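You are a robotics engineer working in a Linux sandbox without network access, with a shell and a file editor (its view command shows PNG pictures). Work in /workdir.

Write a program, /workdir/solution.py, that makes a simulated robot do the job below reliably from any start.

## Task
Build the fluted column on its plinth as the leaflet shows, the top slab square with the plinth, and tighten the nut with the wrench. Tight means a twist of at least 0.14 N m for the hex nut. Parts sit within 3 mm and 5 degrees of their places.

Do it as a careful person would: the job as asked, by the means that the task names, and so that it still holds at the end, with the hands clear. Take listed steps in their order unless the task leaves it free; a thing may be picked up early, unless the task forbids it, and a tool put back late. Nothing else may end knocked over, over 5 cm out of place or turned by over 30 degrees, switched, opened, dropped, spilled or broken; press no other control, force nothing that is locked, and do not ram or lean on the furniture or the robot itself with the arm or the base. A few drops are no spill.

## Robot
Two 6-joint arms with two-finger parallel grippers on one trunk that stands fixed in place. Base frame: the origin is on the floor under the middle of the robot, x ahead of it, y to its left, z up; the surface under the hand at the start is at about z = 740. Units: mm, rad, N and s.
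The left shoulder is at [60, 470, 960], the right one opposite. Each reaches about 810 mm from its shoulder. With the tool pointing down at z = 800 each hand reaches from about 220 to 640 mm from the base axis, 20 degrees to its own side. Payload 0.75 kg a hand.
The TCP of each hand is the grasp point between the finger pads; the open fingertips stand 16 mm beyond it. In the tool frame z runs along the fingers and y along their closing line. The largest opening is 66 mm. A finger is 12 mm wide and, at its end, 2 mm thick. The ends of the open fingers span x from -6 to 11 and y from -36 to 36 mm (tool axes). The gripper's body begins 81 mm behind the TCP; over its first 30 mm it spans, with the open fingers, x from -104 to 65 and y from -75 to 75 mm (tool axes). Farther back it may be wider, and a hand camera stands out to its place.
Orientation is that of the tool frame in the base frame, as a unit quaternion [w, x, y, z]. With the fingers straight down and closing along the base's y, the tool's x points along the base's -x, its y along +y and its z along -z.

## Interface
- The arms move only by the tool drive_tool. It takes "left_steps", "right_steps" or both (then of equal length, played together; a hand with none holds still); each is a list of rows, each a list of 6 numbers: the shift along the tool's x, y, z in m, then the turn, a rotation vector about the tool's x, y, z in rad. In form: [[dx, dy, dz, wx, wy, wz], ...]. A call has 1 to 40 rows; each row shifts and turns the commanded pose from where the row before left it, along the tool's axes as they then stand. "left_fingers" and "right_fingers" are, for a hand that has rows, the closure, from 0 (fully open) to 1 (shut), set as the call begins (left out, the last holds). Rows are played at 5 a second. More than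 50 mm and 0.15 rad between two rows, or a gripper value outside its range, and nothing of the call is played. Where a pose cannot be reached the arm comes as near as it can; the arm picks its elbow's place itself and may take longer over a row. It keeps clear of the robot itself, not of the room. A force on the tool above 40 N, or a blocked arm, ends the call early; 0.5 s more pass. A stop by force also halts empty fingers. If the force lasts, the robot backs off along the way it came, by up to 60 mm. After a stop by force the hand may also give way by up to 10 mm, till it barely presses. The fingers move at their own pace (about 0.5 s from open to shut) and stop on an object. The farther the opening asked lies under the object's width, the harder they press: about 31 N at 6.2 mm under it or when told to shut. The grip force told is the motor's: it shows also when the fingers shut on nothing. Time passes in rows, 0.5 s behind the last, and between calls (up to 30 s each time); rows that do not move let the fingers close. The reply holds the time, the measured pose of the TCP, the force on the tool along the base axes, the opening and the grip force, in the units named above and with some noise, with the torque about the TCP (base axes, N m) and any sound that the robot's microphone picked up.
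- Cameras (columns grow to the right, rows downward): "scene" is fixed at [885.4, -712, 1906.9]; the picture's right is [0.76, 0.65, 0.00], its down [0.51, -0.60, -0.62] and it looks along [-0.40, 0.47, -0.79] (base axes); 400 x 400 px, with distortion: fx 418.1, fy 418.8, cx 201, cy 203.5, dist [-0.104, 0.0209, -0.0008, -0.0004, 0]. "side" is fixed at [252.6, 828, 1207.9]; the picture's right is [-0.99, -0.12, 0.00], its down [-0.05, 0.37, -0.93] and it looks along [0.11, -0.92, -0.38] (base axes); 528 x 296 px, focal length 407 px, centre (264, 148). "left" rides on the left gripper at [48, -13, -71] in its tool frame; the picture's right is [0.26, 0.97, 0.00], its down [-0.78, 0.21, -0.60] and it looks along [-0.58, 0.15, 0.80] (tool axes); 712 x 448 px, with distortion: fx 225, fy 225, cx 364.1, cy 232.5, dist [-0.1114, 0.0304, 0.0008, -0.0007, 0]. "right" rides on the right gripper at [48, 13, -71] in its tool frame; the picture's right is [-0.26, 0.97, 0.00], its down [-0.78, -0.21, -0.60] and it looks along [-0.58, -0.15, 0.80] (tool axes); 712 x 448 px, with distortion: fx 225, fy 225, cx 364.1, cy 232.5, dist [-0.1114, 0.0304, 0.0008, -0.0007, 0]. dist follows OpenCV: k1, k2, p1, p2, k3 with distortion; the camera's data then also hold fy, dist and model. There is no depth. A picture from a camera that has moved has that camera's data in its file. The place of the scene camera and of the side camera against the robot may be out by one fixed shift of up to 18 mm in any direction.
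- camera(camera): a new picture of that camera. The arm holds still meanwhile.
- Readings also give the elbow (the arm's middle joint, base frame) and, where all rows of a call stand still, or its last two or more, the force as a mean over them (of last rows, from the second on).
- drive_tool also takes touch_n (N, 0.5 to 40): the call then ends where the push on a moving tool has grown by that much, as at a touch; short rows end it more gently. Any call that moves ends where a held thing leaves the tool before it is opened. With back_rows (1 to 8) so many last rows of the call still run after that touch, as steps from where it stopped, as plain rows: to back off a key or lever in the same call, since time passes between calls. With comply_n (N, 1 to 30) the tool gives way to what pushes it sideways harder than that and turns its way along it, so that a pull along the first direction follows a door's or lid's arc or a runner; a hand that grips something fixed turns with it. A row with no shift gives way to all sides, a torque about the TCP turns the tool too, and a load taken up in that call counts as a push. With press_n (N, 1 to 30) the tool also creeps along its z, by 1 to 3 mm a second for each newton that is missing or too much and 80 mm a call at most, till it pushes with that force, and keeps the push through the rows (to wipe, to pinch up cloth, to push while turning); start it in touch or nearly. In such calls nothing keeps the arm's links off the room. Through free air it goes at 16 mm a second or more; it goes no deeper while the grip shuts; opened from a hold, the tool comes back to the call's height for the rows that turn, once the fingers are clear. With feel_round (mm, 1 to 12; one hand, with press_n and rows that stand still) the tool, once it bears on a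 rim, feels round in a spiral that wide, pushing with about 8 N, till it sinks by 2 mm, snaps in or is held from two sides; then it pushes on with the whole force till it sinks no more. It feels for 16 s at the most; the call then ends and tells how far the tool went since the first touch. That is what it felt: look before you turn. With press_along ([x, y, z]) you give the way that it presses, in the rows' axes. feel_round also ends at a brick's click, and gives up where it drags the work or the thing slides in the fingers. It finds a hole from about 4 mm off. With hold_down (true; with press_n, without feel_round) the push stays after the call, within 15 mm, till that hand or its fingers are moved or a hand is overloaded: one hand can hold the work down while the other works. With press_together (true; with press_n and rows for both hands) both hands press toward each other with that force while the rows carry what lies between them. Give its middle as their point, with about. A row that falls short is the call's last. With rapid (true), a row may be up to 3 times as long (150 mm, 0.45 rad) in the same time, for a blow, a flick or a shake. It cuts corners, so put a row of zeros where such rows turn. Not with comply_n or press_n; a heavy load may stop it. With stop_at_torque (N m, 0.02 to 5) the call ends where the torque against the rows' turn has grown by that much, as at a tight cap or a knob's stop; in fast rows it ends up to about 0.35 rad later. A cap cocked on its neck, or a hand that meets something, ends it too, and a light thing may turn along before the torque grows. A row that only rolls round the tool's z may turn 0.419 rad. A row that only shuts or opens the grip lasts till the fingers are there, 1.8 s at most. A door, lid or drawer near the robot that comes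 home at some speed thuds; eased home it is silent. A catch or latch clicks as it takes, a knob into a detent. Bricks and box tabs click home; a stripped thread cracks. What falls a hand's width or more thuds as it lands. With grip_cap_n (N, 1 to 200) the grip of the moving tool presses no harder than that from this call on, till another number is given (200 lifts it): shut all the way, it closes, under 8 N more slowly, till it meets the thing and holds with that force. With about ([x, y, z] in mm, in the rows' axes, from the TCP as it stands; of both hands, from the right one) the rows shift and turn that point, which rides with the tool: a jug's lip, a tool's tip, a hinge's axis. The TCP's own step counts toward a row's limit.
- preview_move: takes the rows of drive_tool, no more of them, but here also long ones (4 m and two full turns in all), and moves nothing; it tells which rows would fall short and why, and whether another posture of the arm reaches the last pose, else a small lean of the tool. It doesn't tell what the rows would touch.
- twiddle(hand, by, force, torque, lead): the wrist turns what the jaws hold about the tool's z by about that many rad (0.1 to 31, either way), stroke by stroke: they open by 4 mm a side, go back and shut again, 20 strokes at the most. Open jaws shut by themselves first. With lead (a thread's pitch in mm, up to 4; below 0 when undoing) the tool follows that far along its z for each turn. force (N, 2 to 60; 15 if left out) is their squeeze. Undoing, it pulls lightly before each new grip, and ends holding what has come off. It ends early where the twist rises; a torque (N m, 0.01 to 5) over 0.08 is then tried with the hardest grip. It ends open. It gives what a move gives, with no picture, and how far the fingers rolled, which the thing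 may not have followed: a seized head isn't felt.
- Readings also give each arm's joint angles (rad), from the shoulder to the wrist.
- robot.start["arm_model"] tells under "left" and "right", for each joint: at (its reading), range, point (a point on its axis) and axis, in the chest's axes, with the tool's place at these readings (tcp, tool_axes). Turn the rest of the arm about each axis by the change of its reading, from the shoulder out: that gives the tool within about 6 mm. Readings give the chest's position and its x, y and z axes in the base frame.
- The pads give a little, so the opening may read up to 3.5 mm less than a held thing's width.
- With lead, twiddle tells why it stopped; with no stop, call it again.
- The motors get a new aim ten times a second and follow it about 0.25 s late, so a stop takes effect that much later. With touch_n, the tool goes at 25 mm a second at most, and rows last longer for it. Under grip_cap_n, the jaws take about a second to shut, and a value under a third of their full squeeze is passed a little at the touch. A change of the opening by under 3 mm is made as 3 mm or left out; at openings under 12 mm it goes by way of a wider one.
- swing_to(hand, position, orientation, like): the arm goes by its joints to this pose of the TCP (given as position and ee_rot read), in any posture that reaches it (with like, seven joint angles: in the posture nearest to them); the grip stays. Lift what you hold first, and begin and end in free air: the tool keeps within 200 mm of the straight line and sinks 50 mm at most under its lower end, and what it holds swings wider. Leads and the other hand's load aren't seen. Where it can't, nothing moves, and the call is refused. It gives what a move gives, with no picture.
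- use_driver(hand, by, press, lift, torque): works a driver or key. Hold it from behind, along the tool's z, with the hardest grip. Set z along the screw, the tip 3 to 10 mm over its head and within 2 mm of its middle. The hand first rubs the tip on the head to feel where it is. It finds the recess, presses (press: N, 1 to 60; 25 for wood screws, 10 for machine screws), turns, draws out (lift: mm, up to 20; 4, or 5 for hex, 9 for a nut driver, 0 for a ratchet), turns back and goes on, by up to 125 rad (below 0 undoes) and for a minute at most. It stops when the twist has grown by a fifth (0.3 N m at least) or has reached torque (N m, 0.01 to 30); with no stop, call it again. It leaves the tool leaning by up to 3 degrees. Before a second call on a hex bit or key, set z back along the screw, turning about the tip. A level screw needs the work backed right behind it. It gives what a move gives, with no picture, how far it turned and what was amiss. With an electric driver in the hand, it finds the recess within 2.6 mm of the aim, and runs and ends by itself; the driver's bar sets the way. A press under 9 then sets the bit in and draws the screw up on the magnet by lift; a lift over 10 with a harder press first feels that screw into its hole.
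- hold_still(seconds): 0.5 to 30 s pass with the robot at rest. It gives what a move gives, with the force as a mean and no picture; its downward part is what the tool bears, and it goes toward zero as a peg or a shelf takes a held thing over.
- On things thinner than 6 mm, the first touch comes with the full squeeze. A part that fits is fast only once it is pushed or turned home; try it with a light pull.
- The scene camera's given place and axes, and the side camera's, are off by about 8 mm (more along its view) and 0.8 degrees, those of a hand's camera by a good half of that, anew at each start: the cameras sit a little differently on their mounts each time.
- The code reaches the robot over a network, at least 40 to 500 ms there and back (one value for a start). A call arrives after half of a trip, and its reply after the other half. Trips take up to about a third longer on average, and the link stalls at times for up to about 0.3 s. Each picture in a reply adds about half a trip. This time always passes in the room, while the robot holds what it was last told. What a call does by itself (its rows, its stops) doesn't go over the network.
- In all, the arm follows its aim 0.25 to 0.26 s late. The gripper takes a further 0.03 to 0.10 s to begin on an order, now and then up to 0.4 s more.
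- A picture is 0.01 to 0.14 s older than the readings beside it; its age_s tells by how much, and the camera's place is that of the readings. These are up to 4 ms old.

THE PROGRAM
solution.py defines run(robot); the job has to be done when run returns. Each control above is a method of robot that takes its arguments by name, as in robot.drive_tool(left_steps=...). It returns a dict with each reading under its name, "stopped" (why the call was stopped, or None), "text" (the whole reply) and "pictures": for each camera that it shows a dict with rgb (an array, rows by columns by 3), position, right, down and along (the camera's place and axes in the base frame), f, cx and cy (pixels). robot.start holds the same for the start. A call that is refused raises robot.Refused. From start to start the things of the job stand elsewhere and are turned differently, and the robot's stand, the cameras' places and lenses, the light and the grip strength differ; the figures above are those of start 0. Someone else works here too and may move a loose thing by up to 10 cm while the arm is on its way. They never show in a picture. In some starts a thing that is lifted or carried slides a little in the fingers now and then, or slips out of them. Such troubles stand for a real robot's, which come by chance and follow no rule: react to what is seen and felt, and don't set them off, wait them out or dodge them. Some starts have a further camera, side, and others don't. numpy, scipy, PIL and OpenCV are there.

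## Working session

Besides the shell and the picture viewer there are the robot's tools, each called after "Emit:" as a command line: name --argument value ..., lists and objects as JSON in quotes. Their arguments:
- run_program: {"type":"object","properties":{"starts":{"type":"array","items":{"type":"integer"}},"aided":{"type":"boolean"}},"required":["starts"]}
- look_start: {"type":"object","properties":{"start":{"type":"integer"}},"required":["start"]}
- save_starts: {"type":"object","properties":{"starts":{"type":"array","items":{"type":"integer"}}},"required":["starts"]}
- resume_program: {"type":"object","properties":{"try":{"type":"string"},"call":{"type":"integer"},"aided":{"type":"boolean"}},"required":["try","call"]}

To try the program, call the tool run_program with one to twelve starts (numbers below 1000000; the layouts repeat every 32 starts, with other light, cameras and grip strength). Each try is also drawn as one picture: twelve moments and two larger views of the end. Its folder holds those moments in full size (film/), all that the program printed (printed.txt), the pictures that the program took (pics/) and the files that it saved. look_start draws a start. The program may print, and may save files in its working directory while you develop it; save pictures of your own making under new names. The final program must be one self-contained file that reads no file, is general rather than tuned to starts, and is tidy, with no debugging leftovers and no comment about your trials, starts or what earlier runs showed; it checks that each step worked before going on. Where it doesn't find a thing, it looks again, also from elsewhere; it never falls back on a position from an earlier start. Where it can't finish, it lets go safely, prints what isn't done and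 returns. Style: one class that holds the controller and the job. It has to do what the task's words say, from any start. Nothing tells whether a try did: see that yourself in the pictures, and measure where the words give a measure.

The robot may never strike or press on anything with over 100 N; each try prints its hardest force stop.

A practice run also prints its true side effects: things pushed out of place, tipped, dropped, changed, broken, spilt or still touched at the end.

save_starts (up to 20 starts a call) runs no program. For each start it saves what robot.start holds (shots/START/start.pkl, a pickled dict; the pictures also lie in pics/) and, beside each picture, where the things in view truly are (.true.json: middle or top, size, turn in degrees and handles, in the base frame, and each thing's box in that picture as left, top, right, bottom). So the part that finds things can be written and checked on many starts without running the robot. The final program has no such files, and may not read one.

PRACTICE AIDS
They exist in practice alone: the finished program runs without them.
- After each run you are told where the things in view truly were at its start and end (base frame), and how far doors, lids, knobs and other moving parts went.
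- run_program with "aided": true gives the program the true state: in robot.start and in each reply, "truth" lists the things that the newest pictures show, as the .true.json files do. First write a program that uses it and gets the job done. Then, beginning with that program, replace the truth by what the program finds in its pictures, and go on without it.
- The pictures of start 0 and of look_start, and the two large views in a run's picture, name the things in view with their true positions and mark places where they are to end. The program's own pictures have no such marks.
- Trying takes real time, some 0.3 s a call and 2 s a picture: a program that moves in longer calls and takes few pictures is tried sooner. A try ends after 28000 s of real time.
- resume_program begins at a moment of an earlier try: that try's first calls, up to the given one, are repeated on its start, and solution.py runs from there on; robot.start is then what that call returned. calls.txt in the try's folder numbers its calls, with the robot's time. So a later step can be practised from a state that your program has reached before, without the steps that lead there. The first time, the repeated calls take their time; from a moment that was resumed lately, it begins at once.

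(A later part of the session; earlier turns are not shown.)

```bash
cd /workdir && cat src/50_ctrl.py
```

```text
# ---------------------------------------------------------------- the controller and the job

class Trouble(Exception):
    """A step that did not work out."""


class Part:
    """A thing of the job: where it is, or how it sits in a hand; fitted is its place in the column, once it is there."""

    def __init__(self, kind, pose):
        self.kind, self.pose, self.home, self.in_hand, self.fitted = kind, pose, pose, None, None


STILL, ROW_UNITS = [0.0] * 6, np.array([1000, 1000, 1000, 1, 1, 1])
LIFT, TAKE_PLAY, PUT_PLAY = 25.0, 6.5, 2.5
AWKWARD, LIGHT_GRIP = 6.0, 5.0
SMALLEST_STEP = deg([0.10, 0.06, 0.14, 0.3, 0.25, 0.3])
MOST_LAG = deg([0.3, 0.7, 0.7, 0.6, 0.6, 0.6])
LANDING_SPREAD = deg([0.06, 0.04, 0.08, 0.18, 0.15, 0.15])
# Poses of the left hand, mirrored for the right: x, y, z, the way it leans, how far, and its roll (degrees).
PARK = (300, 400, 1100, -15, 15, 0)
SURVEY = [(260, 570, 1050, -75, 35, 75), (460, 520, 1110, 120, 0, 135), (370, 440, 1070, 90, 15, -180),
          (520, 80, 1080, -90, 50, 0), (260, 160, 1080, -15, 55, 180), (250, 70, 1060, -15, 5, 15),
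          (620, 220, 1070, -45, 30, 180), (580, 480, 1080, -60, 30, -135), (550, 480, 1080, -75, 65, 180),
          (390, 350, 1110, -30, 40, 180)]
UNSEEN = [solid(shift(450, 0, 850), (900, 1100, 110)), solid(shift(800, 0, 850), (230, 1100, 165))]


def posture(hand, x, y, z, way, lean, roll):
    s = SIDE[hand]
    return inverse(hand, shift(x, y * s, z) @ rot_z(deg(way) * s) @ rot_y(-deg(lean)) @ rot_z(deg(roll) * s) @ DOWN)


def alike(kind, pose):
    return [pose @ rot_z(2 * np.pi * k / kind.turns) for k in range(kind.turns)]


def level_at(pose, point):
    """The base's axes at a point of a thing, as a pose in the thing's own axes."""
    return inv(pose) @ shift(*apply(pose, point))


def rows_along(start, poses):
    """Rows through these poses, and where they end.  The robot reads four decimals, so each row mends the last."""
    rows = []
    for T in poses:
        rows.append(np.round(pose_twist(inv(start) @ T) / ROW_UNITS, 4).tolist())
        start = start @ twist_pose(rows[-1] * ROW_UNITS)
    return rows, start


class ColumnBuilder:
    """Moves the two arms, looks through their cameras and builds the column."""

    def __init__(self, robot):
        self.robot = robot
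        self.reply = robot.start
        self.rng = np.random.default_rng(0)
        self.errors = {hand: np.zeros(12) for hand in SIDE}
        self.command = {hand: self.read_joints(hand) for hand in SIDE}
        self.aim = {hand: forward(hand, self.command[hand]) for hand in SIDE}
        self.adrift = {hand: True for hand in SIDE}
        self.lag = {hand: np.zeros((2, 6)) for hand in SIDE}
        self.rising = {hand: np.zeros(6, bool) for hand in SIDE}
        self.held = {hand: None for hand in SIDE}
        self.trail = {hand: [] for hand in SIDE}
        self.setbacks = 0
        self.parts, self.fixtures = [], UNSEEN
        self.local = np.eye(4)

    # ------------------------------------------------------------ readings

    def read_joints(self, hand):
        """The motors' angles, from the joint readings and the finer reading of the tool's pose."""
        q = np.delete(np.array(self.reply[hand + "_joint angles"], float), 2)
        w, x, y, z = self.reply[hand + "_ee_rot"]
        T = forward(hand, q)
        miss = np.r_[self.reply[hand + "_position"] - T[:3, 3],
                     (Rotation.from_quat([x, y, z, w]) * Rotation.from_matrix(T[:3, :3].T)).as_rotvec()]
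        weight = np.array([10, 10, 10, 1500, 1500, 1500.0])
        J = jacobian(hand, q) * weight[:, None]
        return q + np.linalg.solve(J.T @ J + 1200.0 ** 2 * np.eye(6), J.T @ (miss * weight))

    def joints(self, hand):
        return self.read_joints(hand) + self.errors[hand][:6]

    def tool(self, hand):
        return forward(hand, self.joints(hand))

    def width(self, hand):
        return float(self.reply[hand + "_width"])

    # ------------------------------------------------------------ motion

    def rest_error(self, hand, q, rising):
        """Where a joint comes to rest against its command, after rising or falling to q."""
        forearm = np.sin(q[1] + q[2])
        lever = 0.42 * np.sin(q[1] + 0.196) + 0.3 * forearm
        down = deg([0.12, 4.83 * lever - 0.13, 0.86 * forearm, 0.27, 0.26, 0.14]) + self.lag[hand][0]
        up = deg([-0.2, 1.37 * lever - 0.48, 0.48 * forearm - 0.44, -0.21, -0.16, -0.22]) + self.lag[hand][1]
        return np.where(rising, up, down)

    def play(self, hand, commands, rest=0, **options):
        """Plays commanded joint angles, in shorter rows where they lie far apart, then so many rows of rest."""
        poses = []
        for last, q in zip([self.command[hand], *commands], commands):
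            length, angle = gap(forward(hand, last), forward(hand, q))
            count = int(max(length / 46, angle / 0.14, np.abs(q - last).max() / 0.3)) + 1
            poses += [forward(hand, step) for step in np.linspace(last, q, count + 1)[1:]]
        rows, self.aim[hand] = rows_along(self.aim[hand], poses)
        rows += [STILL] * rest
        for first in range(0, len(rows), 40):
            self.reply = self.robot.drive_tool(**{hand + "_steps": rows[first:first + 40]}, **options)
            if self.reply["stopped"] or any("out of reach" in key for key in self.reply):
                self.command[hand], self.adrift[hand] = self.read_joints(hand), True
                raise Trouble(f"the {hand} arm was stopped: {self.reply['stopped'] or 'out of reach'}")
        if len(commands):
            self.command[hand] = commands[-1]

    def commands_for(self, hand, path):
        """Commands under which the joints, with their friction, pass through these true angles."""
        commands, last, command = [], self.joints(hand), self.command[hand]
        rising, moved = self.rising[hand].copy(), np.zeros(6, bool)
        for q in path:
            going = np.abs(q - last) > np.where(moved & (rising == (q > last)), 1e-9, SMALLEST_STEP / 2)
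            rising, moved, last = np.where(going, q > last, rising), moved | going, np.where(going, q, last)
            command = np.where(going, q - self.errors[hand][:6] - self.rest_error(hand, q, rising), command)
            commands.append(np.clip(command, JOINT_LOW + 0.01, JOINT_HIGH - 0.01))
        return commands, rising, moved

    def track(self, hand, path, rest=0, learn=True, **options):
        """Moves through true joint angles, one a row, and learns how far the joints lag."""
        if self.adrift[hand]:
            self.anchor(hand)
        commands, rising, moved = self.commands_for(hand, path)
        self.rising[hand] = rising
        self.play(hand, commands, rest, **options)
        if learn:
            miss = np.clip(self.joints(hand) - path[-1], -deg(0.8), deg(0.8))
            self.lag[hand][rising.astype(int), np.arange(6)] += 0.35 * miss * moved
            self.lag[hand] = np.clip(self.lag[hand], -MOST_LAG, MOST_LAG)

    def timed(self, hand, waypoints, room):
        """Joint angles a row apart along the waypoints: slow at each corner and where room is scarce."""
        path = []
        for a, b in zip(waypoints, waypoints[1:]):
            shares = np.linspace(0, 1, int(np.abs(b - a) @ JOINT_LEVERS / 8) + 3)
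            Q = a + (b - a) * shares[:, None]
            points = body_points(hand, Q, room.balls)[0]
            stride = np.linalg.norm(np.diff(points, axis=0), axis=2).max(1)
            along = np.cumsum(stride) - stride / 2
            R = batch_frames(hand, Q)[2]
            angle = np.linalg.norm(np.diff(R, axis=0), axis=(1, 2)) / np.sqrt(2)
            speed = np.minimum(np.clip(room.clearance(Q)[1:] * 1.1, 12, 44), 5 + 3.2 * np.sqrt(np.minimum(along, stride.sum() - along)))
            clock = np.r_[0, np.cumsum(np.maximum(stride / speed, angle / 0.13) + 1e-6)]
            path += [a + (b - a) * share for share in np.interp(np.linspace(0, clock[-1], int(clock[-1]) + 2)[1:], clock, shares)]
        return path

    def standing(self, without=(), sunk=0.0):
        """The solids of everything that stands or lies about, the table and its fixtures sunk by so much."""
        return moved(FURNITURE + self.fixtures, shift(z=-sunk)) + [
            s for part in self.parts if part not in without and part not in self.held.values() for s in moved(part.kind.solids, part.pose)]

    def room(self, hand):
        other, balls = OTHER[hand], hand_balls(hand, self.width(hand))
        solids = self.standing() + arm_solids(other, self.joints(other), self.width(other))
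        load, other_load = self.held[hand], self.held[other]
        if load:
            balls = np.vstack([balls, np.c_[apply(load.in_hand, load.kind.balls[:, :3]), load.kind.balls[:, 3]]])
        if other_load:
            solids += moved(other_load.kind.solids, self.tool(other) @ other_load.in_hand)
        return Room(hand, balls, solids)

    def allowed(self, hand, path):
        """Whether the robot itself would follow these true joint angles."""
        picks = path[::-(-len(path) // 38)] + path[-1:]
        rows = rows_along(self.aim[hand], [forward(hand, q) for q in self.commands_for(hand, picks)[0]])[0]
        return "every row is in reach" in self.robot.preview_move(**{hand + "_steps": rows})

    def travel(self, hand, goal, rest=2):
        """Goes to these true joint angles by a way that is clear of everything known."""
        for margin in 28, 36, 18, 10:
            if self.adrift[hand]:
                self.anchor(hand)
            room = self.room(hand)
            waypoints = room.path(self.joints(hand), goal, self.rng, margin)
            path = self.timed(hand, waypoints, room) if waypoints else None
            if path and self.allowed(hand, path):
                self.trail[hand] = []
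                return self.track(hand, path, rest)
        raise Trouble(f"the {hand} arm found no way")

    def park(self, hand):
        if np.abs(self.joints(hand) - posture(hand, *PARK)).max() > 0.1:
            self.travel(hand, posture(hand, *PARK), rest=0)

    def slide(self, hand, *poses, speed=8.0, rest=0, **options):
        """Moves the tool straight from pose to pose, speed mm a row, and notes the way back."""
        way = [self.tool(hand)]
        self.trail[hand] = self.trail[hand] + way + list(poses[:-1])
        for T in poses:
            length, angle = gap(way[-1], T)
            count = int(max(length / speed, angle / (0.012 * speed))) + 1
            shares = np.linspace(0, 1, count + 1)[1:]
            if count > 2:
                shares = np.r_[shares[:-1], 1 - 0.35 / count, 1]
            way += [between(way[-1], T, share) for share in shares]
        path = inverse(hand, np.array(way))
        if np.isnan(path).any() or np.abs(np.diff(path, axis=0)).max() > 1.5:
            raise Trouble(f"the {hand} arm cannot reach that far")
        self.track(hand, list(path[1:]), rest, **options)

    def withdraw(self, hand, *poses, speed=7.0, rest=0):
        """Leaves a narrow place through these poses, or else by the way that the tool came."""
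        way_out = list(poses) or self.trail[hand][::-1]
        try:
            if way_out:
                self.slide(hand, *way_out, speed=speed, rest=rest)
        finally:
            self.trail[hand] = way_out[-1:]
        self.trail[hand] = []

    def swivel(self, hand, axis, tool, start, stop, sink=0.0, step=deg(6.5), rest=1, **options):
        """Turns the tool, given in the axes of a pose, about that pose's z from one angle to another."""
        count = int(abs(stop - start) / step) + 1
        shares = np.r_[np.linspace(0, 1, count + 1)[1:-1], 1 - 0.35 / count, 1]
        path = inverse(hand, np.array([axis @ shift(z=-sink * s) @ rot_z(start + (stop - start) * s) @ tool for s in shares]))
        if np.isnan(path).any():
            raise Trouble(f"the {hand} arm cannot turn that far")
        self.track(hand, list(path), rest, learn=False, **options)

    def settle(self, hand, T, focus, allowed, tries=10, learn=True):
        """Nudges single joints until a frame on the tool is where tool pose T has it; returns what is still amiss.

        allowed: how far (mm, degrees) it may be off along and about its own axes."""
        weight = 1 / np.r_[allowed[:3], deg(allowed[3:])]
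        for attempt in range(tries + 1):
            q = self.joints(hand)
            now = forward(hand, q) @ focus
            miss = pose_twist(inv(now) @ T @ focus)
            if np.linalg.norm(miss * weight) < 1.3 + 0.09 * attempt or attempt == tries:
                return miss
            J = jacobian(hand, q)
            J[:3] += np.cross(J[3:].T, now[:3, 3] - forward(hand, q)[:3, 3]).T
            J, miss = np.vstack([now[:3, :3].T @ J[:3], now[:3, :3].T @ J[3:]]) * weight[:, None], miss * weight
            choices = []
            for chosen in map(np.array, itertools.product([False, True], repeat=6)):
                if chosen.any():
                    part = J[:, chosen]
                    step = np.zeros(6)
                    step[chosen] = np.linalg.solve(part.T @ part + 1000 * np.eye(chosen.sum()), part.T @ miss)
                    step = np.where(chosen, np.sign(step) * np.maximum(np.abs(step), SMALLEST_STEP), 0)
                    choices.append((((miss - J @ step) ** 2).sum() + ((J * LANDING_SPREAD * chosen) ** 2).sum(), step))
            self.track(hand, [q + min(choices, key=lambda choice: choice[0])[1]], 1, learn)

    def fingers(self, hand, width, rest=1, **options):
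        """Opens or shuts the fingers to this width; 0 grips."""
        self.play(hand, [], rest, **{hand + "_fingers": float(np.clip(1 - width / OPEN, 0, 1))}, **options)

    def anchor(self, hand):
        """Swings to where the arm already is, which makes its command known exactly."""
        q = self.read_joints(hand)
        q = q - self.rest_error(hand, q, self.rising[hand]) / 2 - self.rest_error(hand, q, ~self.rising[hand]) / 2
        T = forward(hand, q)
        x, y, z, w = Rotation.from_matrix(T[:3, :3]).as_quat()
        self.reply = self.robot.swing_to(hand=hand, position=T[:3, 3].tolist(), orientation=[w, x, y, z],
                                         like=np.insert(q, 2, 0.0).tolist())
        self.command[hand], self.aim[hand], self.adrift[hand] = q, T, False

    # ------------------------------------------------------------ looking

    def picture(self, hand):
        shot = self.robot.camera(camera=hand)["pictures"][hand]
        return View(hand, shot, {h: self.read_joints(h) for h in SIDE}, {h: self.width(h) for h in SIDE}, self.errors)

    def tour(self, stops):
        """Pictures of the whole table from above, by each hand in turn."""
        views = []
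        for hand in SIDE:
            self.park(OTHER[hand])
            for stop in stops:
                try:
                    self.travel(hand, posture(hand, *stop))
                except Trouble:
                    continue
                views.append(self.picture(hand))
            self.park(hand)
        return views

    def calibrate(self):
        for hand in SIDE:
            q, rise = self.joints(hand), np.clip(1090 - self.tool(hand)[2, 3], 10, 150) / 520
            self.track(hand, list(np.linspace(q, q + np.array([0, -1.4, 0.9, 0, 0.2, 0]) * rise, 8)[1:]), learn=False)
        views = self.tour(SURVEY)
        self.errors, agreeing = calibrate_arms(views)
        if agreeing < 300:
            raise Trouble("the pictures do not tell how the arms stand")
        for view in views:
            view.adopt(self.errors)
        return views

    def vantage(self, hand, point, distance, elevation=(20, 60), way=None, keep_off=(), unlike=()):
        """Joint angles from which this hand's camera sees the point well; None if there are none.

        way: the favoured direction from the point to the camera; unlike: eyes whose directions add little."""
        count, s = 1500, SIDE[hand]
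        axes = turns(2, self.rng.uniform(0, 2 * np.pi, count)) @ turns(1, deg(90 + self.rng.uniform(*elevation, count)))
        sight = axes[:, :, 2]
        eyes = point - sight * distance * self.rng.uniform(0.9, 1.6, (count, 1))
        poses = np.tile(np.eye(4), (count, 1, 1))
        poses[:, :3, :3] = (axes @ turns(2, self.rng.uniform(-np.pi, np.pi, count)) @ turns(1, deg(17.0) * np.ones(count))
                            @ turns(0, self.rng.uniform(-0.3, 0.3, count) + 0.08 * s))
        poses[:, :3, 3] = eyes - poses[:, :3, :3] @ MOUNT[hand][:3, 3]
        Q = inverse(hand, poses)
        spare = ease(Q)
        cost = (np.where(spare > 0.08, 0.1 / (np.abs(spare) + 0.01), np.inf) + 1.5 * np.linalg.norm(eyes - point, axis=1) / distance
                + np.nan_to_num(np.abs(Q - self.joints(hand))) @ JOINT_LEVERS / 1500)
        if way is not None:
            cost += 1.5 * (sight @ unit(way))
        for eye in unlike:
            cost += 3 * np.maximum(sight @ unit(point - eye), 0) ** 4
        best = np.argsort(cost)[:250]
        best = best[np.isfinite(cost[best])]
        if not len(best):
            return None
        room = self.room(hand)
        room.solids += list(keep_off)
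        lines = point - sight[best, None] * np.linspace(24, distance * 0.8, 16)[:, None]
        cost = (cost[best] + np.where(room.clearance(Q[best], 31) > 30, 0, np.inf)
                + 3 * (clearances(lines, 0.0, room.solids, 5).min(1) < 3))
        return Q[best[cost.argmin()]] if np.isfinite(cost.min()) else None

    def look_at(self, hand, point, distance, **wishes):
        """Takes this hand to a vantage and a picture from there; None if it finds none."""
        for attempt in range(3):
            q = self.vantage(hand, np.array(point, float), distance * 1.25 ** attempt, **wishes)
            if q is not None:
                try:
                    self.travel(hand, q)
                    return self.picture(hand)
                except Trouble:
                    pass
        return None

    def blockers(self, without=()):
        return [(part.kind.mesh, part.pose) for part in self.parts if part not in without and part not in self.held.values()]
```

```bash
cd /workdir && cat src/60_carry.py
```

```text
    # ------------------------------------------------------------ planning a carry

    def loose(self, kind=None):
        return [part for part in self.parts if (kind is None or part.kind is kind) and part.fitted is None]

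    def whim(self, kind):
        """Random extra costs for a kind's grasps, so that what went wrong is tried in another way."""
        return self.rng.uniform(0, min(self.setbacks, 3), len(kind.grasps)) + self.rng.uniform(0, min(self.setbacks, 3))

    def takes(self, part, ignoring=()):
        """Stations for taking a part from where it lies."""
        solids = self.standing([part, *ignoring], sunk=4) + moved(part.kind.solids, part.pose)
        return [Station(hand, part.kind, [shift(z=LIFT) @ pose, pose], solids, TAKE_PLAY, self.whim(part.kind))
                for hand in SIDE for pose in alike(part.kind, part.pose)]

    def puts(self, part, ways, ignoring=()):
        """Stations for bringing a part along one of these ways, each a list of its poses and an extra cost."""
        solids, balls = self.standing([part, *ignoring], sunk=4), part.kind.balls
        loose = [s for other in self.loose() if other not in (part, *ignoring) for s in moved(other.kind.solids, other.pose)]
        return [Station(hand, part.kind, way, solids, PUT_PLAY, extra) for way, extra in ways for hand in SIDE
                if clearances(apply(way[1], balls[:, :3]), balls[:, 3], loose, 9).min() > 4]

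    def free_spots(self, part, away):
        """Bare places on the table for a part, at least that far from the plinth, each with a cost for being cramped."""
        spots = at_height(self.bare, self.plinth.pose[2, 3])
        radius = np.linalg.norm((part.kind.mesh.points - part.kind.mesh.middle)[:, :2], axis=1).max()
        solids = self.standing([part])[1:]
        room = np.minimum(clearances(spots + 6 * UP, radius, solids, 90), 0.6 * clearances(spots + 120 * UP, radius, solids, 150))
        keep = (room > 22) & (np.linalg.norm(spots - self.plinth.pose[:3, 3], axis=1) > away)
        keep &= self.bare_margin > radius + 20
        return zip(spots[keep], 60 / room[keep])

    def staged(self, part, takes, puts=None, away=140, ignoring=()):
        """The cheapest carry to a bare place, from which another grasp leads on to one of the puts."""
        kind, solids = part.kind, self.standing([part, *ignoring], sunk=4)
        own = np.array([hold.cost for hold in kind.grasps])
        ends = [cheapest(stations, len(own)) for stations in (takes, puts) if stations is not None]
        if not all(np.isfinite(list(end.values())).any() for end in ends):
            return None
        options = []
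        for (spot, cramped), yaw in itertools.product(self.free_spots(part, away), np.arange(0, 360 / kind.turns, 30)):
            rest = shift(*spot) @ rot_z(deg(yaw)) @ shift(*-kind.mesh.middle[:2])
            around = solids + moved(kind.solids, rest)
            stops = [Station(hand, kind, [shift(z=LIFT) @ pose] * 2 + [pose], around, TAKE_PLAY)
                     for hand in SIDE for pose in alike(kind, rest)]
            bound = sum(min((stop.bound + end[stop.hand] + own).min() for stop in stops) for end in ends)
            options.append((bound + cramped, cramped, stops))
        best = None
        for bound, cramped, stops in sorted(options, key=lambda option: option[0])[:60]:
            if bound + 0.7 >= (best.cost if best else np.inf):
                break
            legs = [best_carry(takes, stops, 60)] + ([best_carry(stops, puts, 60)] if puts else [])
            if all(legs) and sum(leg.cost for leg in legs) + cramped < (best.cost if best else np.inf):
                best = legs[0]
                best.cost, best.staged = sum(leg.cost for leg in legs) + cramped, True
        return best

    def route(self, part, ways, ignoring=(), regrip=1.5):
        """The next carry that gets a part onto one of these ways, or nearer to that; None if there is none."""
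        takes, puts = self.takes(part, ignoring), self.puts(part, ways, ignoring)
        direct = best_carry(takes, puts)
        if not puts or (direct and direct.cost < AWKWARD + regrip):
            return direct
        staged = self.staged(part, takes, puts, ignoring=ignoring)
        return staged if staged and (not direct or staged.cost + regrip < direct.cost) else direct

    def in_the_way(self, part, ways):
        """The loose parts that have to go before this one can be carried; none if that would not help."""
        ends = np.array([part.pose[:3, 3], ways[0][0][-1][:3, 3]])
        near = sorted((other for other in self.loose() if other is not part),
                      key=lambda other: np.linalg.norm(ends - other.pose[:3, 3] - other.kind.height / 2 * UP, axis=1).min() - other.kind.height)[:5]
        groups = itertools.chain(*(itertools.combinations(near, count) for count in (1, 2)), [near])
        if self.route(part, ways, near, regrip=np.inf):
            return next((group for group in groups if self.route(part, ways, group, regrip=np.inf)), near)
        return []

    # ------------------------------------------------------------ carrying

    def sight(self, view):
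        """How far the column so far seems moved in this picture, by what is left of the arm's errors."""
        column = [(part.kind.mesh, part.pose) for part in self.parts if part.fitted is not None]
        others = [(part.kind.mesh, view.tools[hand] @ part.in_hand) for hand, part in self.held.items() if part]
        others += [(part.kind.mesh, part.pose) for part in self.loose() if part.in_hand is None]
        pivot = self.on_plinth(np.clip(view.eye[2] - TABLE - 100, 0, ROD_TOP))
        fit = fit_pose(joined(column, pivot), pivot, [view], [1.5, 1.5, 1.0, 0.002, 0.002, 0.003], (7, 4, 2.5), others)
        return fit.pose @ inv(pivot) if fit.score > 0.3 and fit.count > 40 else np.eye(4)

    def check(self, part, views, slack, depth):
        """Fits a part's pose to close pictures, which have to show it within about so many mm across and in height."""
        level = np.abs(part.pose[2, :3]).max() > 0.9995
        tilt = 0.003 if level else 1.5 / part.kind.mesh.radius
        spread = spread_about(level_at(part.pose, part.kind.mesh.middle),
                              [slack, slack, depth, tilt, tilt, 0.02 + 0.7 / part.kind.mesh.radius])
        fit = fit_pose(part.kind.mesh, part.pose, views, spread, (10, 5, 3), self.blockers([part]))
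        if fit.score < 0.35:
            raise Trouble(f"the {part.kind.name} is not where it was expected")
        part.pose = fit.pose @ (rot_z(heading(inv(fit.pose) @ part.pose)) if part.kind.turns == ROUND else np.eye(4))
        return fit

    def take(self, part, carry, lift=LIFT):
        """Picks the part up, after two close looks at it."""
        hand, hold = carry.hand, carry.grasp
        self.park(OTHER[hand])
        self.fingers(hand, hold.width + 2 * carry.play)
        part.pose = carry.start
        self.travel(hand, inverse(hand, part.pose @ hold.tool @ shift(z=-BACK_OFF)))
        views = [self.picture(hand)]
        self.check(part, views, 2.0, 0.7)
        self.slide(hand, part.pose @ hold.tool @ shift(z=-18), rest=2)
        views.append(self.picture(hand))
        self.check(part, views, 1.2, 1.5)
        T = part.pose @ hold.tool
        self.slide(hand, T, speed=4, rest=1)
        self.settle(hand, T, shift(*TIP), [1.2, 0.9, 0.9, 1.5, 2, 1.5], tries=4, learn=False)
        self.fingers(hand, 0, rest=2)
        if not -4.5 < self.width(hand) - hold.width < 4:
            raise Trouble(f"the {part.kind.name} is not between the fingers")
        part.in_hand = inv(self.tool(hand)) @ part.pose
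        part.in_hand[1, 3] -= apply(part.in_hand @ hold.tool, TIP)[1]
        part.fitted, self.held[hand] = None, part
        self.withdraw(hand, shift(z=lift) @ self.tool(hand))

    def gauge(self, hand, within=0.8):
        """Finds how the load sits in the fingers; the other hand looks too if it has slid and the own camera leaves doubt."""
        part, views = self.held[hand], [self.picture(hand)]
        mesh, expected, others = part.kind.mesh, part.in_hand, self.blockers()
        pivot = inv(expected) @ shift(*TIP)
        loosely = spread_about(pivot, [1.5, 0.7, 2.0, 0.06, 0.06, 0.06])
        slid = [expected @ pivot @ twist_pose(step * sign) @ inv(pivot) for step in np.diag([0, 0, 5, 0.15, 0.15, 0.15])[2:] for sign in (-1, 1)]
        firm = fit_pose(mesh, expected, views, spread_about(pivot, [0.6, 0.5, 0.6, 0.025, 0.004, 0.025]), (8, 4, 3), others, carrier=hand)
        fit = best_fit(mesh, [expected] + slid, views, loosely, others, hand)
        fit = firm if firm.score > max(0.45, fit.score - 0.03) else fit
        part.in_hand = fit.pose
        self.local = self.sight(views[0])
        for attempt in range(2):
            if fit is firm or (fit.score > 0.45 and fit.doubt[:2].max() < within):
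                break
            view = self.look_at(OTHER[hand], apply(self.tool(hand) @ fit.pose, mesh.middle * 0.5), 130 + mesh.radius / 2,
                                unlike=[view.eye for view in views])
            if view:
                view.move(self.local @ inv(self.sight(view)))
                views.append(view)
                fit = best_fit(mesh, [fit.pose, expected] + slid, views, loosely, others, hand)
                part.in_hand = fit.pose
        if fit.score < 0.3:
            raise Trouble(f"the {part.kind.name} is not to be seen in the hand")
        if part.kind.turns == ROUND:
            part.in_hand = part.in_hand @ rot_z(heading(inv(part.in_hand) @ expected))
        return fit

    def guide(self, hand, poses, allowed, speed=5.0, tries=10, touching=False):
        """Brings the load straight through these poses; returns what is still amiss at the last, in its own axes."""
        part = self.held[hand]
        way = [self.local @ pose @ inv(part.in_hand) for pose in poses]
        self.slide(hand, *way, speed=speed, rest=1, learn=not touching)
        return self.settle(hand, way[-1], part.in_hand, allowed, tries, learn=not touching)

    def load_pose(self, hand):
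        return inv(self.local) @ self.tool(hand) @ self.held[hand].in_hand

    def convey(self, hand, way):
        """Takes the load to the second pose of its way and finds how it sits in the hand."""
        tool = inv(self.held[hand].in_hand)
        self.travel(hand, inverse(hand, way[0] @ tool))
        if gap(*way[:2])[0] > 1:
            self.slide(hand, way[1] @ tool, speed=14, rest=2)
        self.gauge(hand)

    def release(self, hand, resting, play=PUT_PLAY + 1):
        part = self.held[hand]
        part.pose, part.in_hand, self.held[hand] = resting, None, None
        self.trail[hand] = [self.tool(hand) @ shift(z=-BACK_OFF)]
        self.fingers(hand, self.width(hand) + 2 * play, rest=3)
        self.withdraw(hand, rest=2)

    def let_go(self, hand, resting):
        """Opens the fingers a little, backs them off the load, and returns how far from that pose it has come to rest."""
        part, released = self.held[hand], self.load_pose(hand)
        self.release(hand, resting)
        view = self.picture(hand)
        view.move(inv(self.sight(view)))
        starts = [between(resting, released, share) for share in np.linspace(0, 1, int(gap(resting, released)[0] / 6) + 2)]
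        fit = best_fit(part.kind.mesh, starts, [view], [1.2, 1.2, 1.5, 0.02, 0.02, 0.04], self.blockers([part]))
        if fit.score < 0.3:
            raise Trouble(f"the {part.kind.name} did not stay where it was put")
        part.pose = fit.pose
        return pose_twist(inv(resting) @ fit.pose)

    def set_down(self, hand, way):
        self.convey(hand, way)
        self.local = np.eye(4)
        self.guide(hand, [shift(z=6) @ way[-1]], [3, 3, 1.5, 0.5, 0.5, 3], tries=5)
        self.guide(hand, way[-1:], [3, 3, 1.2, 0.8, 0.8, 3], speed=2, tries=2, touching=True)
        self.let_go(hand, way[-1])

    def unload(self, hand):
        """Sets the load down in the grasp that it has: where it came from, or else on a bare place."""
        part = self.held[hand]
        as_held = Record(grasps=[Record(tool=inv(part.in_hand), width=self.width(hand))])
        places = [(shift(*spot) @ rot_z(yaw) @ shift(*-part.kind.mesh.middle[:2]), cramped)
                  for (spot, cramped), yaw in itertools.product(self.free_spots(part, 140), deg(np.arange(0, 360, 30)))]
        solids = self.standing(sunk=4)
        stations = [Station(hand, as_held, [shift(z=LIFT) @ pose] * 2 + [pose], solids, PUT_PLAY, extra)
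                    for pose, extra in places + [(part.home, -20 if part.kind is SPANNER else 20)]]
        for station in sorted(stations, key=lambda station: station.bound[0])[:80]:
            if np.isfinite(station.bound[0]) and np.isfinite(station.cost(0)):
                return self.set_down(hand, station.way)
        raise Trouble(f"there is no place to set the {part.kind.name} down")

    def set_aside(self, group):
        """Carries one of these parts to a bare place; False if none of them can be carried."""
        for part in group:
            carry = self.staged(part, self.takes(part), away=260)
            if carry:
                self.take(part, carry)
                self.set_down(carry.hand, carry.way)
                return True
        return False

    def tug_clear(self, part):
        """Drags a part that is hemmed in, by whatever of it the fingers can reach, to where there is more room."""
        ends, balls = Record(grasps=getattr(part.kind, "tugs", [])), part.kind.balls
        around, solids = self.standing([part])[1:], self.standing([part], sunk=4)
        takes = [Station(hand, ends, [part.pose], solids, 3.0, self.whim(ends)) for hand in SIDE if ends.grasps]
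        puts = []
        for step, length in itertools.product(at_height(circle(1, 16), 0), (45, 80)):
            way = [shift(*step * length * share) @ part.pose for share in np.linspace(0, 1, 6)]
            room = np.array([clearances(apply(pose, balls[:, :3]), balls[:, 3], around, 60).min() for pose in way])
            tall = clearances(apply(way[-1], part.kind.mesh.middle) + 120 * UP, 0.0, around, 110)
            if takes and room.min() > min(room[0], 5) - 0.5 and room[-1] > 18:
                puts += [Station(hand, ends, way, solids, 3.0, 60 / room[-1] + 300 / max(tall, 1) + length / 50) for hand in SIDE]
        carry = best_carry(takes, puts)
        if not carry:
            raise Trouble(f"there is no way to carry the {part.kind.name}")
        self.take(part, carry, lift=2)
        self.local = np.eye(4)
        self.slide(carry.hand, shift(*(carry.way[-1] - carry.start)[:3, 3]) @ self.tool(carry.hand), speed=5, learn=False)
        self.let_go(carry.hand, self.load_pose(carry.hand))

    def bring(self, part, ways):
        """Fetches a part onto one of these ways, clearing the way or changing the grasp first where need be."""
        regrip = 1.5
        for attempt in range(5):
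            carry = self.route(part, ways, regrip=regrip)
            if not carry:
                if not self.set_aside(self.in_the_way(part, ways)):
                    self.tug_clear(part)
                continue
            self.take(part, carry)
            if not carry.staged:
                self.convey(carry.hand, carry.way)
                return carry
            self.set_down(carry.hand, carry.way)
            regrip += 5
        raise Trouble(f"the {part.kind.name} could not be fetched")
```

```bash
cd /workdir && cat src/70_job.py; cat x12.py
```

```text
    # ------------------------------------------------------------ the steps of the job

    def on_plinth(self, z):
        return self.plinth.pose @ shift(z=z)

    def off_axis(self, pose):
        return np.linalg.norm((pose[:3, 3] - self.plinth.pose[:3, 3])[:2])

    def seat(self, hand, seat, allowed):
        """Lets the load go; it counts as fitted if it is seen within so many mm (across, up) and degrees (tilt, turn)."""
        part = self.held[hand]
        off = self.let_go(hand, seat)
        if (np.abs([np.hypot(*off[:2]), off[2], *np.degrees([np.hypot(*off[3:5]), off[5]])]) < allowed).all():
            part.fitted, part.pose = seat, seat @ rot_z(off[5])

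    def fit_base_ring(self):
        part = self.loose(BASE_RING)[0]
        heights = (32, 32, 7, 3) if self.off_axis(part.pose) < 25 else (205, 32, 110, 7, 3)
        carry = self.bring(part, [([seat @ shift(z=z) for z in heights], 0)
                                  for seat in alike(BASE_RING, self.on_plinth(PLINTH_TOP))])
        seat = carry.way[-1] @ shift(z=-3)
        self.guide(carry.hand, [seat @ shift(z=8)], [0.5, 0.5, 1.0, 0.7, 0.7, 5])
        drop = max(STEP_TOP - PLINTH_TOP + 0.3 - self.fingertip_level(carry.hand), 1)
        self.guide(carry.hand, [seat @ shift(z=drop)], [0.6, 0.6, 1.2, 1.5, 1.5, 5], speed=2, tries=3, touching=True)
        self.seat(carry.hand, seat, [2.2, 1.7, 1.6, 180])

    def fingertip_level(self, hand):
        """The height of the fingertips' lower corner in the load's own axes."""
        return apply(inv(self.held[hand].in_hand), TIP + [[TIP_HALF, 0, 0], [-TIP_HALF, 0, 0]])[:, 2].min()

    def slot(self, k):
        return self.plinth.pose @ rot_z(k * np.pi / 4) @ shift(SLOT_RADIUS, 0, STEP_TOP)

    def fit_stave(self):
        """Stands the next stave in a slot: of all pairings of staves with slots, a pair that is easy now."""
        staves = self.loose(STAVE)
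        slots = [slot for slot in map(self.slot, range(8))
                 if all(gap(part.fitted, slot)[0] > 8 for part in self.parts if part.fitted is not None)]
        astray = [part for part in staves if self.off_axis(part.pose) < 65]
        if astray:
            staves, slots = astray[:1], [min(slots, key=lambda slot: gap(slot, astray[0].pose)[0])]
        ways = [[([slot @ shift(22, 0, 34)] * 2 + [slot @ shift(-0.8, 0, 22), slot @ shift(-0.7, 0, drop)], extra)
                 for drop, extra in ((3, 0), (10, 1))] for slot in slots]
        puts = [self.puts(staves[0], way, ignoring=staves) for way in ways]
        ideal = np.array([carry_costs(self.takes(part, ignoring=staves), puts) for part in staves])
        puts = [self.puts(Part(STAVE, None), way) for way in ways]
        present = np.array([carry_costs(self.takes(part), puts) for part in staves])
        i, j = min(zip(*linear_sum_assignment(ideal + 0.3 * present)), key=lambda pair: present[pair] - 0.5 * ideal[pair])
        carry = self.bring(staves[i], ways[j])
        hand, way = carry.hand, carry.way
        self.guide(hand, [way[2] @ shift(6)], [2, 1.0, 1.5, 0.6, 0.8, 2], tries=3)
        self.guide(hand, [way[2]], [0.7, 0.7, 1.4, 0.4, 0.5, 1.2], speed=3, tries=6, touching=True)
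        self.guide(hand, [way[3]], [1.5, 0.8, 1.8, 0.5, 0.6, 1.5], speed=3, tries=4, touching=True)
        self.seat(hand, slots[j], [2.8, 3.0, 1.3, 4])

    def fit_top_ring(self, kind, seat_height):
        """Slips a ring over the tenons like a lid, the side away from the fingers first, and lets it slide home."""
        part = self.loose(kind)[0]
        steep = min(deg(12), np.arcsin((TENON_TOP - seat_height - 2) / kind.outer))
        hooking = [shift(-3, 0, z) @ rot_y(-steep) for z in (32, 4 + kind.outer * np.sin(steep), 2)]
        tops = alike(kind, self.on_plinth(TENON_TOP))[::max(kind.turns // 8, 1)]
        carry = self.bring(part, [([top @ step for step in hooking + [shift(z=1.5)]], 0) for top in tops])
        hand, top = carry.hand, carry.way[-1] @ shift(z=-1.5)
        depth = min(self.fingertip_level(hand) - 0.3, 4)
        closing = [shift(-1.5, 0, 0) @ rot_y(-steep), shift(0.6, 0, -2.2) @ rot_y(-0.55 * steep),
                   shift(0.6, 0, -2 - depth) @ rot_y(-deg(3))]
        self.guide(hand, [top @ shift(z=5) @ hooking[2]], [1.0, 0.5, 1.2, 0.7, 1, 2], speed=3)
        self.guide(hand, [top @ hooking[2]], [1.0, 0.4, 1.2, 0.7, 1, 2], speed=2, tries=4, touching=True)
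        self.guide(hand, [top @ step for step in closing], [1.2, 1.2, 0.9, 1.5, 1.5, 3], speed=1.2, tries=2, touching=True)
        self.seat(hand, top @ shift(z=seat_height - TENON_TOP), [3.5, 4, 3, 3.5 if kind is SLAB else 180])

    def thread_on(self, hand, top, depth):
        """Lowers the load's hole over the rod's tip by so much; top is its pose on the tip."""
        for attempt in range(5):
            aside = shift(*self.rng.normal(0, 0.4 * min(attempt, 2), 2))
            self.guide(hand, [top @ aside @ shift(z=2.5)], [0.4, 0.4, 0.9, 0.8, 0.8, 2], speed=4)
            self.guide(hand, [top @ aside @ shift(z=-depth)], [1, 1, 1, 1, 1, 2], speed=1.5, tries=0, touching=True)
            self.gauge(hand)
            if (inv(top) @ self.load_pose(hand))[2, 3] < -depth / 2:
                return
            self.guide(hand, [top @ shift(z=6)], [2, 2, 2, 2, 2, 3], speed=3, tries=0)
            self.gauge(hand)
        raise Trouble(f"the {self.held[hand].kind.name} does not go onto the rod")

    def fit_strap(self):
        part, seats = self.loose(STRAP)[0], alike(STRAP, self.on_plinth(SLAB_TOP) @ rot_z(np.pi / 2))
        heights = (26, 26, 8, 1) if self.off_axis(part.pose) < 8 else (32, 23, 8, 1)
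        carry = self.bring(part, [([seat @ shift(z=z) for z in heights], 0) for seat in seats])
        seat = carry.way[-1] @ shift(z=-1)
        self.thread_on(carry.hand, seat @ shift(z=ROD_TOP - SLAB_TOP), 5.5)
        self.guide(carry.hand, [seat @ shift(z=1.5)], [1.5, 1.5, 1.2, 1.5, 1.5, 0.8], speed=2.5, tries=4, touching=True)
        self.seat(carry.hand, seat, [3.5, 6, 4, 3])

    def start_nut(self):
        """Sets the nut on the rod's thread and gives it its first turn."""
        part, tops = self.loose(NUT)[0], [self.on_plinth(ROD_TOP) @ rot_z(yaw) for yaw in deg(np.arange(0, 360, 15))]
        ways = [([top @ shift(z=20), top @ shift(z=7)] + [top @ shift(z=-4) @ rot_z(-a) for a in deg(np.arange(0, sweep + 1, 30))], extra)
                for top in tops for sweep, extra in ((120, 0), (60, 1.5))]
        carry = self.bring(part, ways)
        hand, sweep = carry.hand, deg(30) * (len(carry.way) - 3)
        self.thread_on(hand, carry.way[2] @ shift(z=4), 4.7)
        seat = carry.way[2] @ shift(z=-0.7)
        self.swivel(hand, self.local @ seat, inv(part.in_hand), 0, -sweep, PITCH * sweep / (2 * np.pi))
        self.seat(hand, seat @ rot_z(-sweep), [2.5, 3.0, 8, 180])

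    def spot_nut(self, hand, nut):
        """Finds the nut's height and turn on the rod; returns how far (rad) it is turned from where it was thought."""
        view = self.picture(hand)
        self.local = self.sight(view)
        view.move(inv(self.local))
        fit = best_fit(NUT.mesh, [nut.pose @ rot_z(a) for a in deg([0, 20, -20])], [view], [0.7, 0.7, 1.5, 0.03, 0.03, 0.2], self.blockers([nut]))
        if fit.score < 0.3:
            raise Trouble("the nut is not to be seen on the rod")
        off = wrap(heading(inv(nut.pose) @ fit.pose), np.pi / 3)
        nut.pose = self.on_plinth(fit.pose[2, 3] - self.plinth.pose[2, 3]) @ rot_z(heading(inv(self.plinth.pose) @ nut.pose) + off)
        return off

    def plan_strokes(self, nut):
        """The hand and grasp, the nut's pose at the start of a stroke, and the widest sweep that is easy."""
        solids, best = self.standing([nut], sunk=4), None
        for sweep, hand, pose in itertools.product(deg([180, 120, 60]), SIDE, alike(NUT, nut.pose)):
            station = Station(hand, NUT, [pose @ rot_z(-a) for a in np.linspace(sweep + 0.05, -0.15, 9)], solids, 8, self.whim(NUT))
            for k in np.argsort(station.bound):
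                rest = NUT.grasps[k].cost + 10 / sweep
                if station.bound[k] + rest < (best.cost if best else np.inf) and np.isfinite(station.cost(k)):
                    best = Record(cost=station.bound[k] + rest, hand=hand, grasp=NUT.grasps[k], start=pose, sweep=sweep)
        if not best:
            raise Trouble("no hand can turn the nut")
        return best

    def run_nut_down(self, nut):
        """Spins the nut down to the strap, in a grip too light to tighten it."""
        plan = self.plan_strokes(nut)
        hand, tool, wide = plan.hand, plan.grasp.tool, 2 * NUT_HALF + 15
        nut.pose = plan.start
        self.park(OTHER[hand])
        self.fingers(hand, wide)
        self.travel(hand, inverse(hand, nut.pose @ shift(z=16) @ tool))
        self.slide(hand, nut.pose @ shift(z=4) @ tool, rest=2)
        self.spot_nut(hand, nut)
        heights, stalls = [], 0
        while stalls < 2:
            heights.append(nut.pose[2, 3] - self.plinth.pose[2, 3] - STRAP_TOP)
            left = np.median(heights[-3:])
            if len(heights) > 110 or (len(heights) > 16 and left > 1.5 and np.median(heights[-16:-13]) - left < 0.8):
                raise Trouble("the nut does not run down")
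            at = heading(inv(plan.start) @ nut.pose)
            level = nut.pose @ rot_z(-at)
            at += deg(60) * (int(at < deg(15) - plan.sweep) - int(at > deg(15)))
            stop = -plan.sweep if left > 0.7 + plan.sweep / 4 else deg(30) * (round(at / deg(30)) - 1)
            axis = self.local @ level
            hold = shift(z=-np.clip(left - 1.2, -0.4, 2)) @ tool
            self.slide(hand, axis @ rot_z(at) @ hold, speed=3, rest=1, learn=False)
            self.settle(hand, axis @ rot_z(at) @ hold, shift(*TIP), [1.5, 1.2, 1.1, 2, 2, 3], tries=2, learn=False)
            self.fingers(hand, 0, rest=2, grip_cap_n=LIGHT_GRIP)
            sink = PITCH * (at - stop) / (2 * np.pi)
            self.swivel(hand, axis, hold, at, stop, sink)
            self.fingers(hand, wide, grip_cap_n=200)
            anew = 0.0 if stop < 0.01 - plan.sweep else stop
            self.swivel(hand, axis @ shift(z=2.5 - sink), tool, stop, anew, -1.0, deg(7.8), rest=2)
            nut.pose = level @ shift(z=-sink) @ rot_z(anew)
            behind = self.spot_nut(hand, nut)
            stalls = stalls + 1 if abs(behind) > deg(11) and left < 1.5 else 0
        self.withdraw(hand, shift(z=25) @ self.tool(hand))

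def staves_true(b):
    P=apply(inv(b.G),b.plinth.pose[:3,3]).round()
    return [(round(float(np.hypot(*(t['centre']-P)[:2])),1),t['tilt']) for t in b.robot.truth or [] if t['name']=='fluted stave']
def spanner_test(b,nut):
    part=b.loose(SPANNER)[0];ways=[]
    for P,(sweep,extra) in itertools.product(alike(NUT,nut.pose@rot_z(deg(30))@shift(z=1.0)),((90,0),(60,1),(30,4))):
        ways.append(([P@shift(-25,0,25),P@shift(-25,0,4),P@shift(-20)]+[P@rot_z(-a) for a in deg(np.arange(0,sweep+1,30))],extra))
    c=b.bring(part,ways);h=c.hand;P=c.way[3];sweep=30*(len(c.way)-4);print('sweep',sweep,tr(b,SPANNER),tr(b,NUT));save(b)
    b.guide(h,[P@shift(-20)],[1.5,.6,.7,1,.7,1]);b.gauge(h)
    b.guide(h,[P@shift(-15)],[1.5,.6,.7,1,.7,1],speed=2,tries=6)
    b.guide(h,[P],[1.2,1.2,1.2,1,1,1],speed=2,tries=1,touching=True);b.gauge(h);print('in',six(inv(P)@b.load_pose(h)).round(1),tr(b,SPANNER),tr(b,NUT),fm(b,h,P));save(b,P=P,h=h,sweep=sweep)
    A=b.local@P;tool=inv(part.in_hand);last=[];a=0
    for a in np.arange(0,sweep-1,3):
        b.swivel(h,A,tool,-deg(a),-deg(a+3),step=deg(1),rest=3);m=fm(b,h,P);b.picture(h)
        print(b.robot.n,'turn',a+3,six(inv(A)@b.tool(h)@part.in_hand).round(1),'S',tr(b,SPANNER),'N',tr(b,NUT),'P',tr(b,PLINTH),m)
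        T=[t for t in b.robot.truth if t['name']=='hex nut'];last.append(T[0]['yaw'] if T else None)
        if len(last)>6 and last[-1]==last[-6] and T: break
    save(b);y=last[-1];back=0
    for k in range(7):
        if k*3>=a: break
        b.swivel(h,A,tool,-deg(a+3-3*k),-deg(a-3*k),step=deg(1),rest=3);m=fm(b,h,P);b.picture(h)
        print(b.robot.n,'back',a-3*k,six(inv(A)@b.tool(h)@part.in_hand).round(1),'S',tr(b,SPANNER),'N',tr(b,NUT),'P',tr(b,PLINTH),m)
        T=[t for t in b.robot.truth if t['name']=='hex nut']
        if T and T[0]['yaw']!=y: break
    b.gauge(h);S=b.load_pose(h);b.withdraw(h,*[b.local@S@x@inv(part.in_hand) for x in(shift(-22),shift(-25,0,25))],speed=3);b.picture(h);print('out',tr(b,NUT),tr(b,PLINTH))
    b.unload(h)
def run(robot):
    b=load(robot,'/workdir/runs/012_start52/ck_438.pkl');spies()
    b.aim={h:forward(h,b.command[h]) for h in SIDE};b.adrift={h:True for h in SIDE}
    try:
        nut=[p for p in b.parts if p.kind is NUT][0];b.run_nut_down(nut);save(b);spanner_test(b,nut)
    except Exception: traceback.print_exc(file=_sys.stdout)
    dump_track();print('cpu',time.process_time())
```

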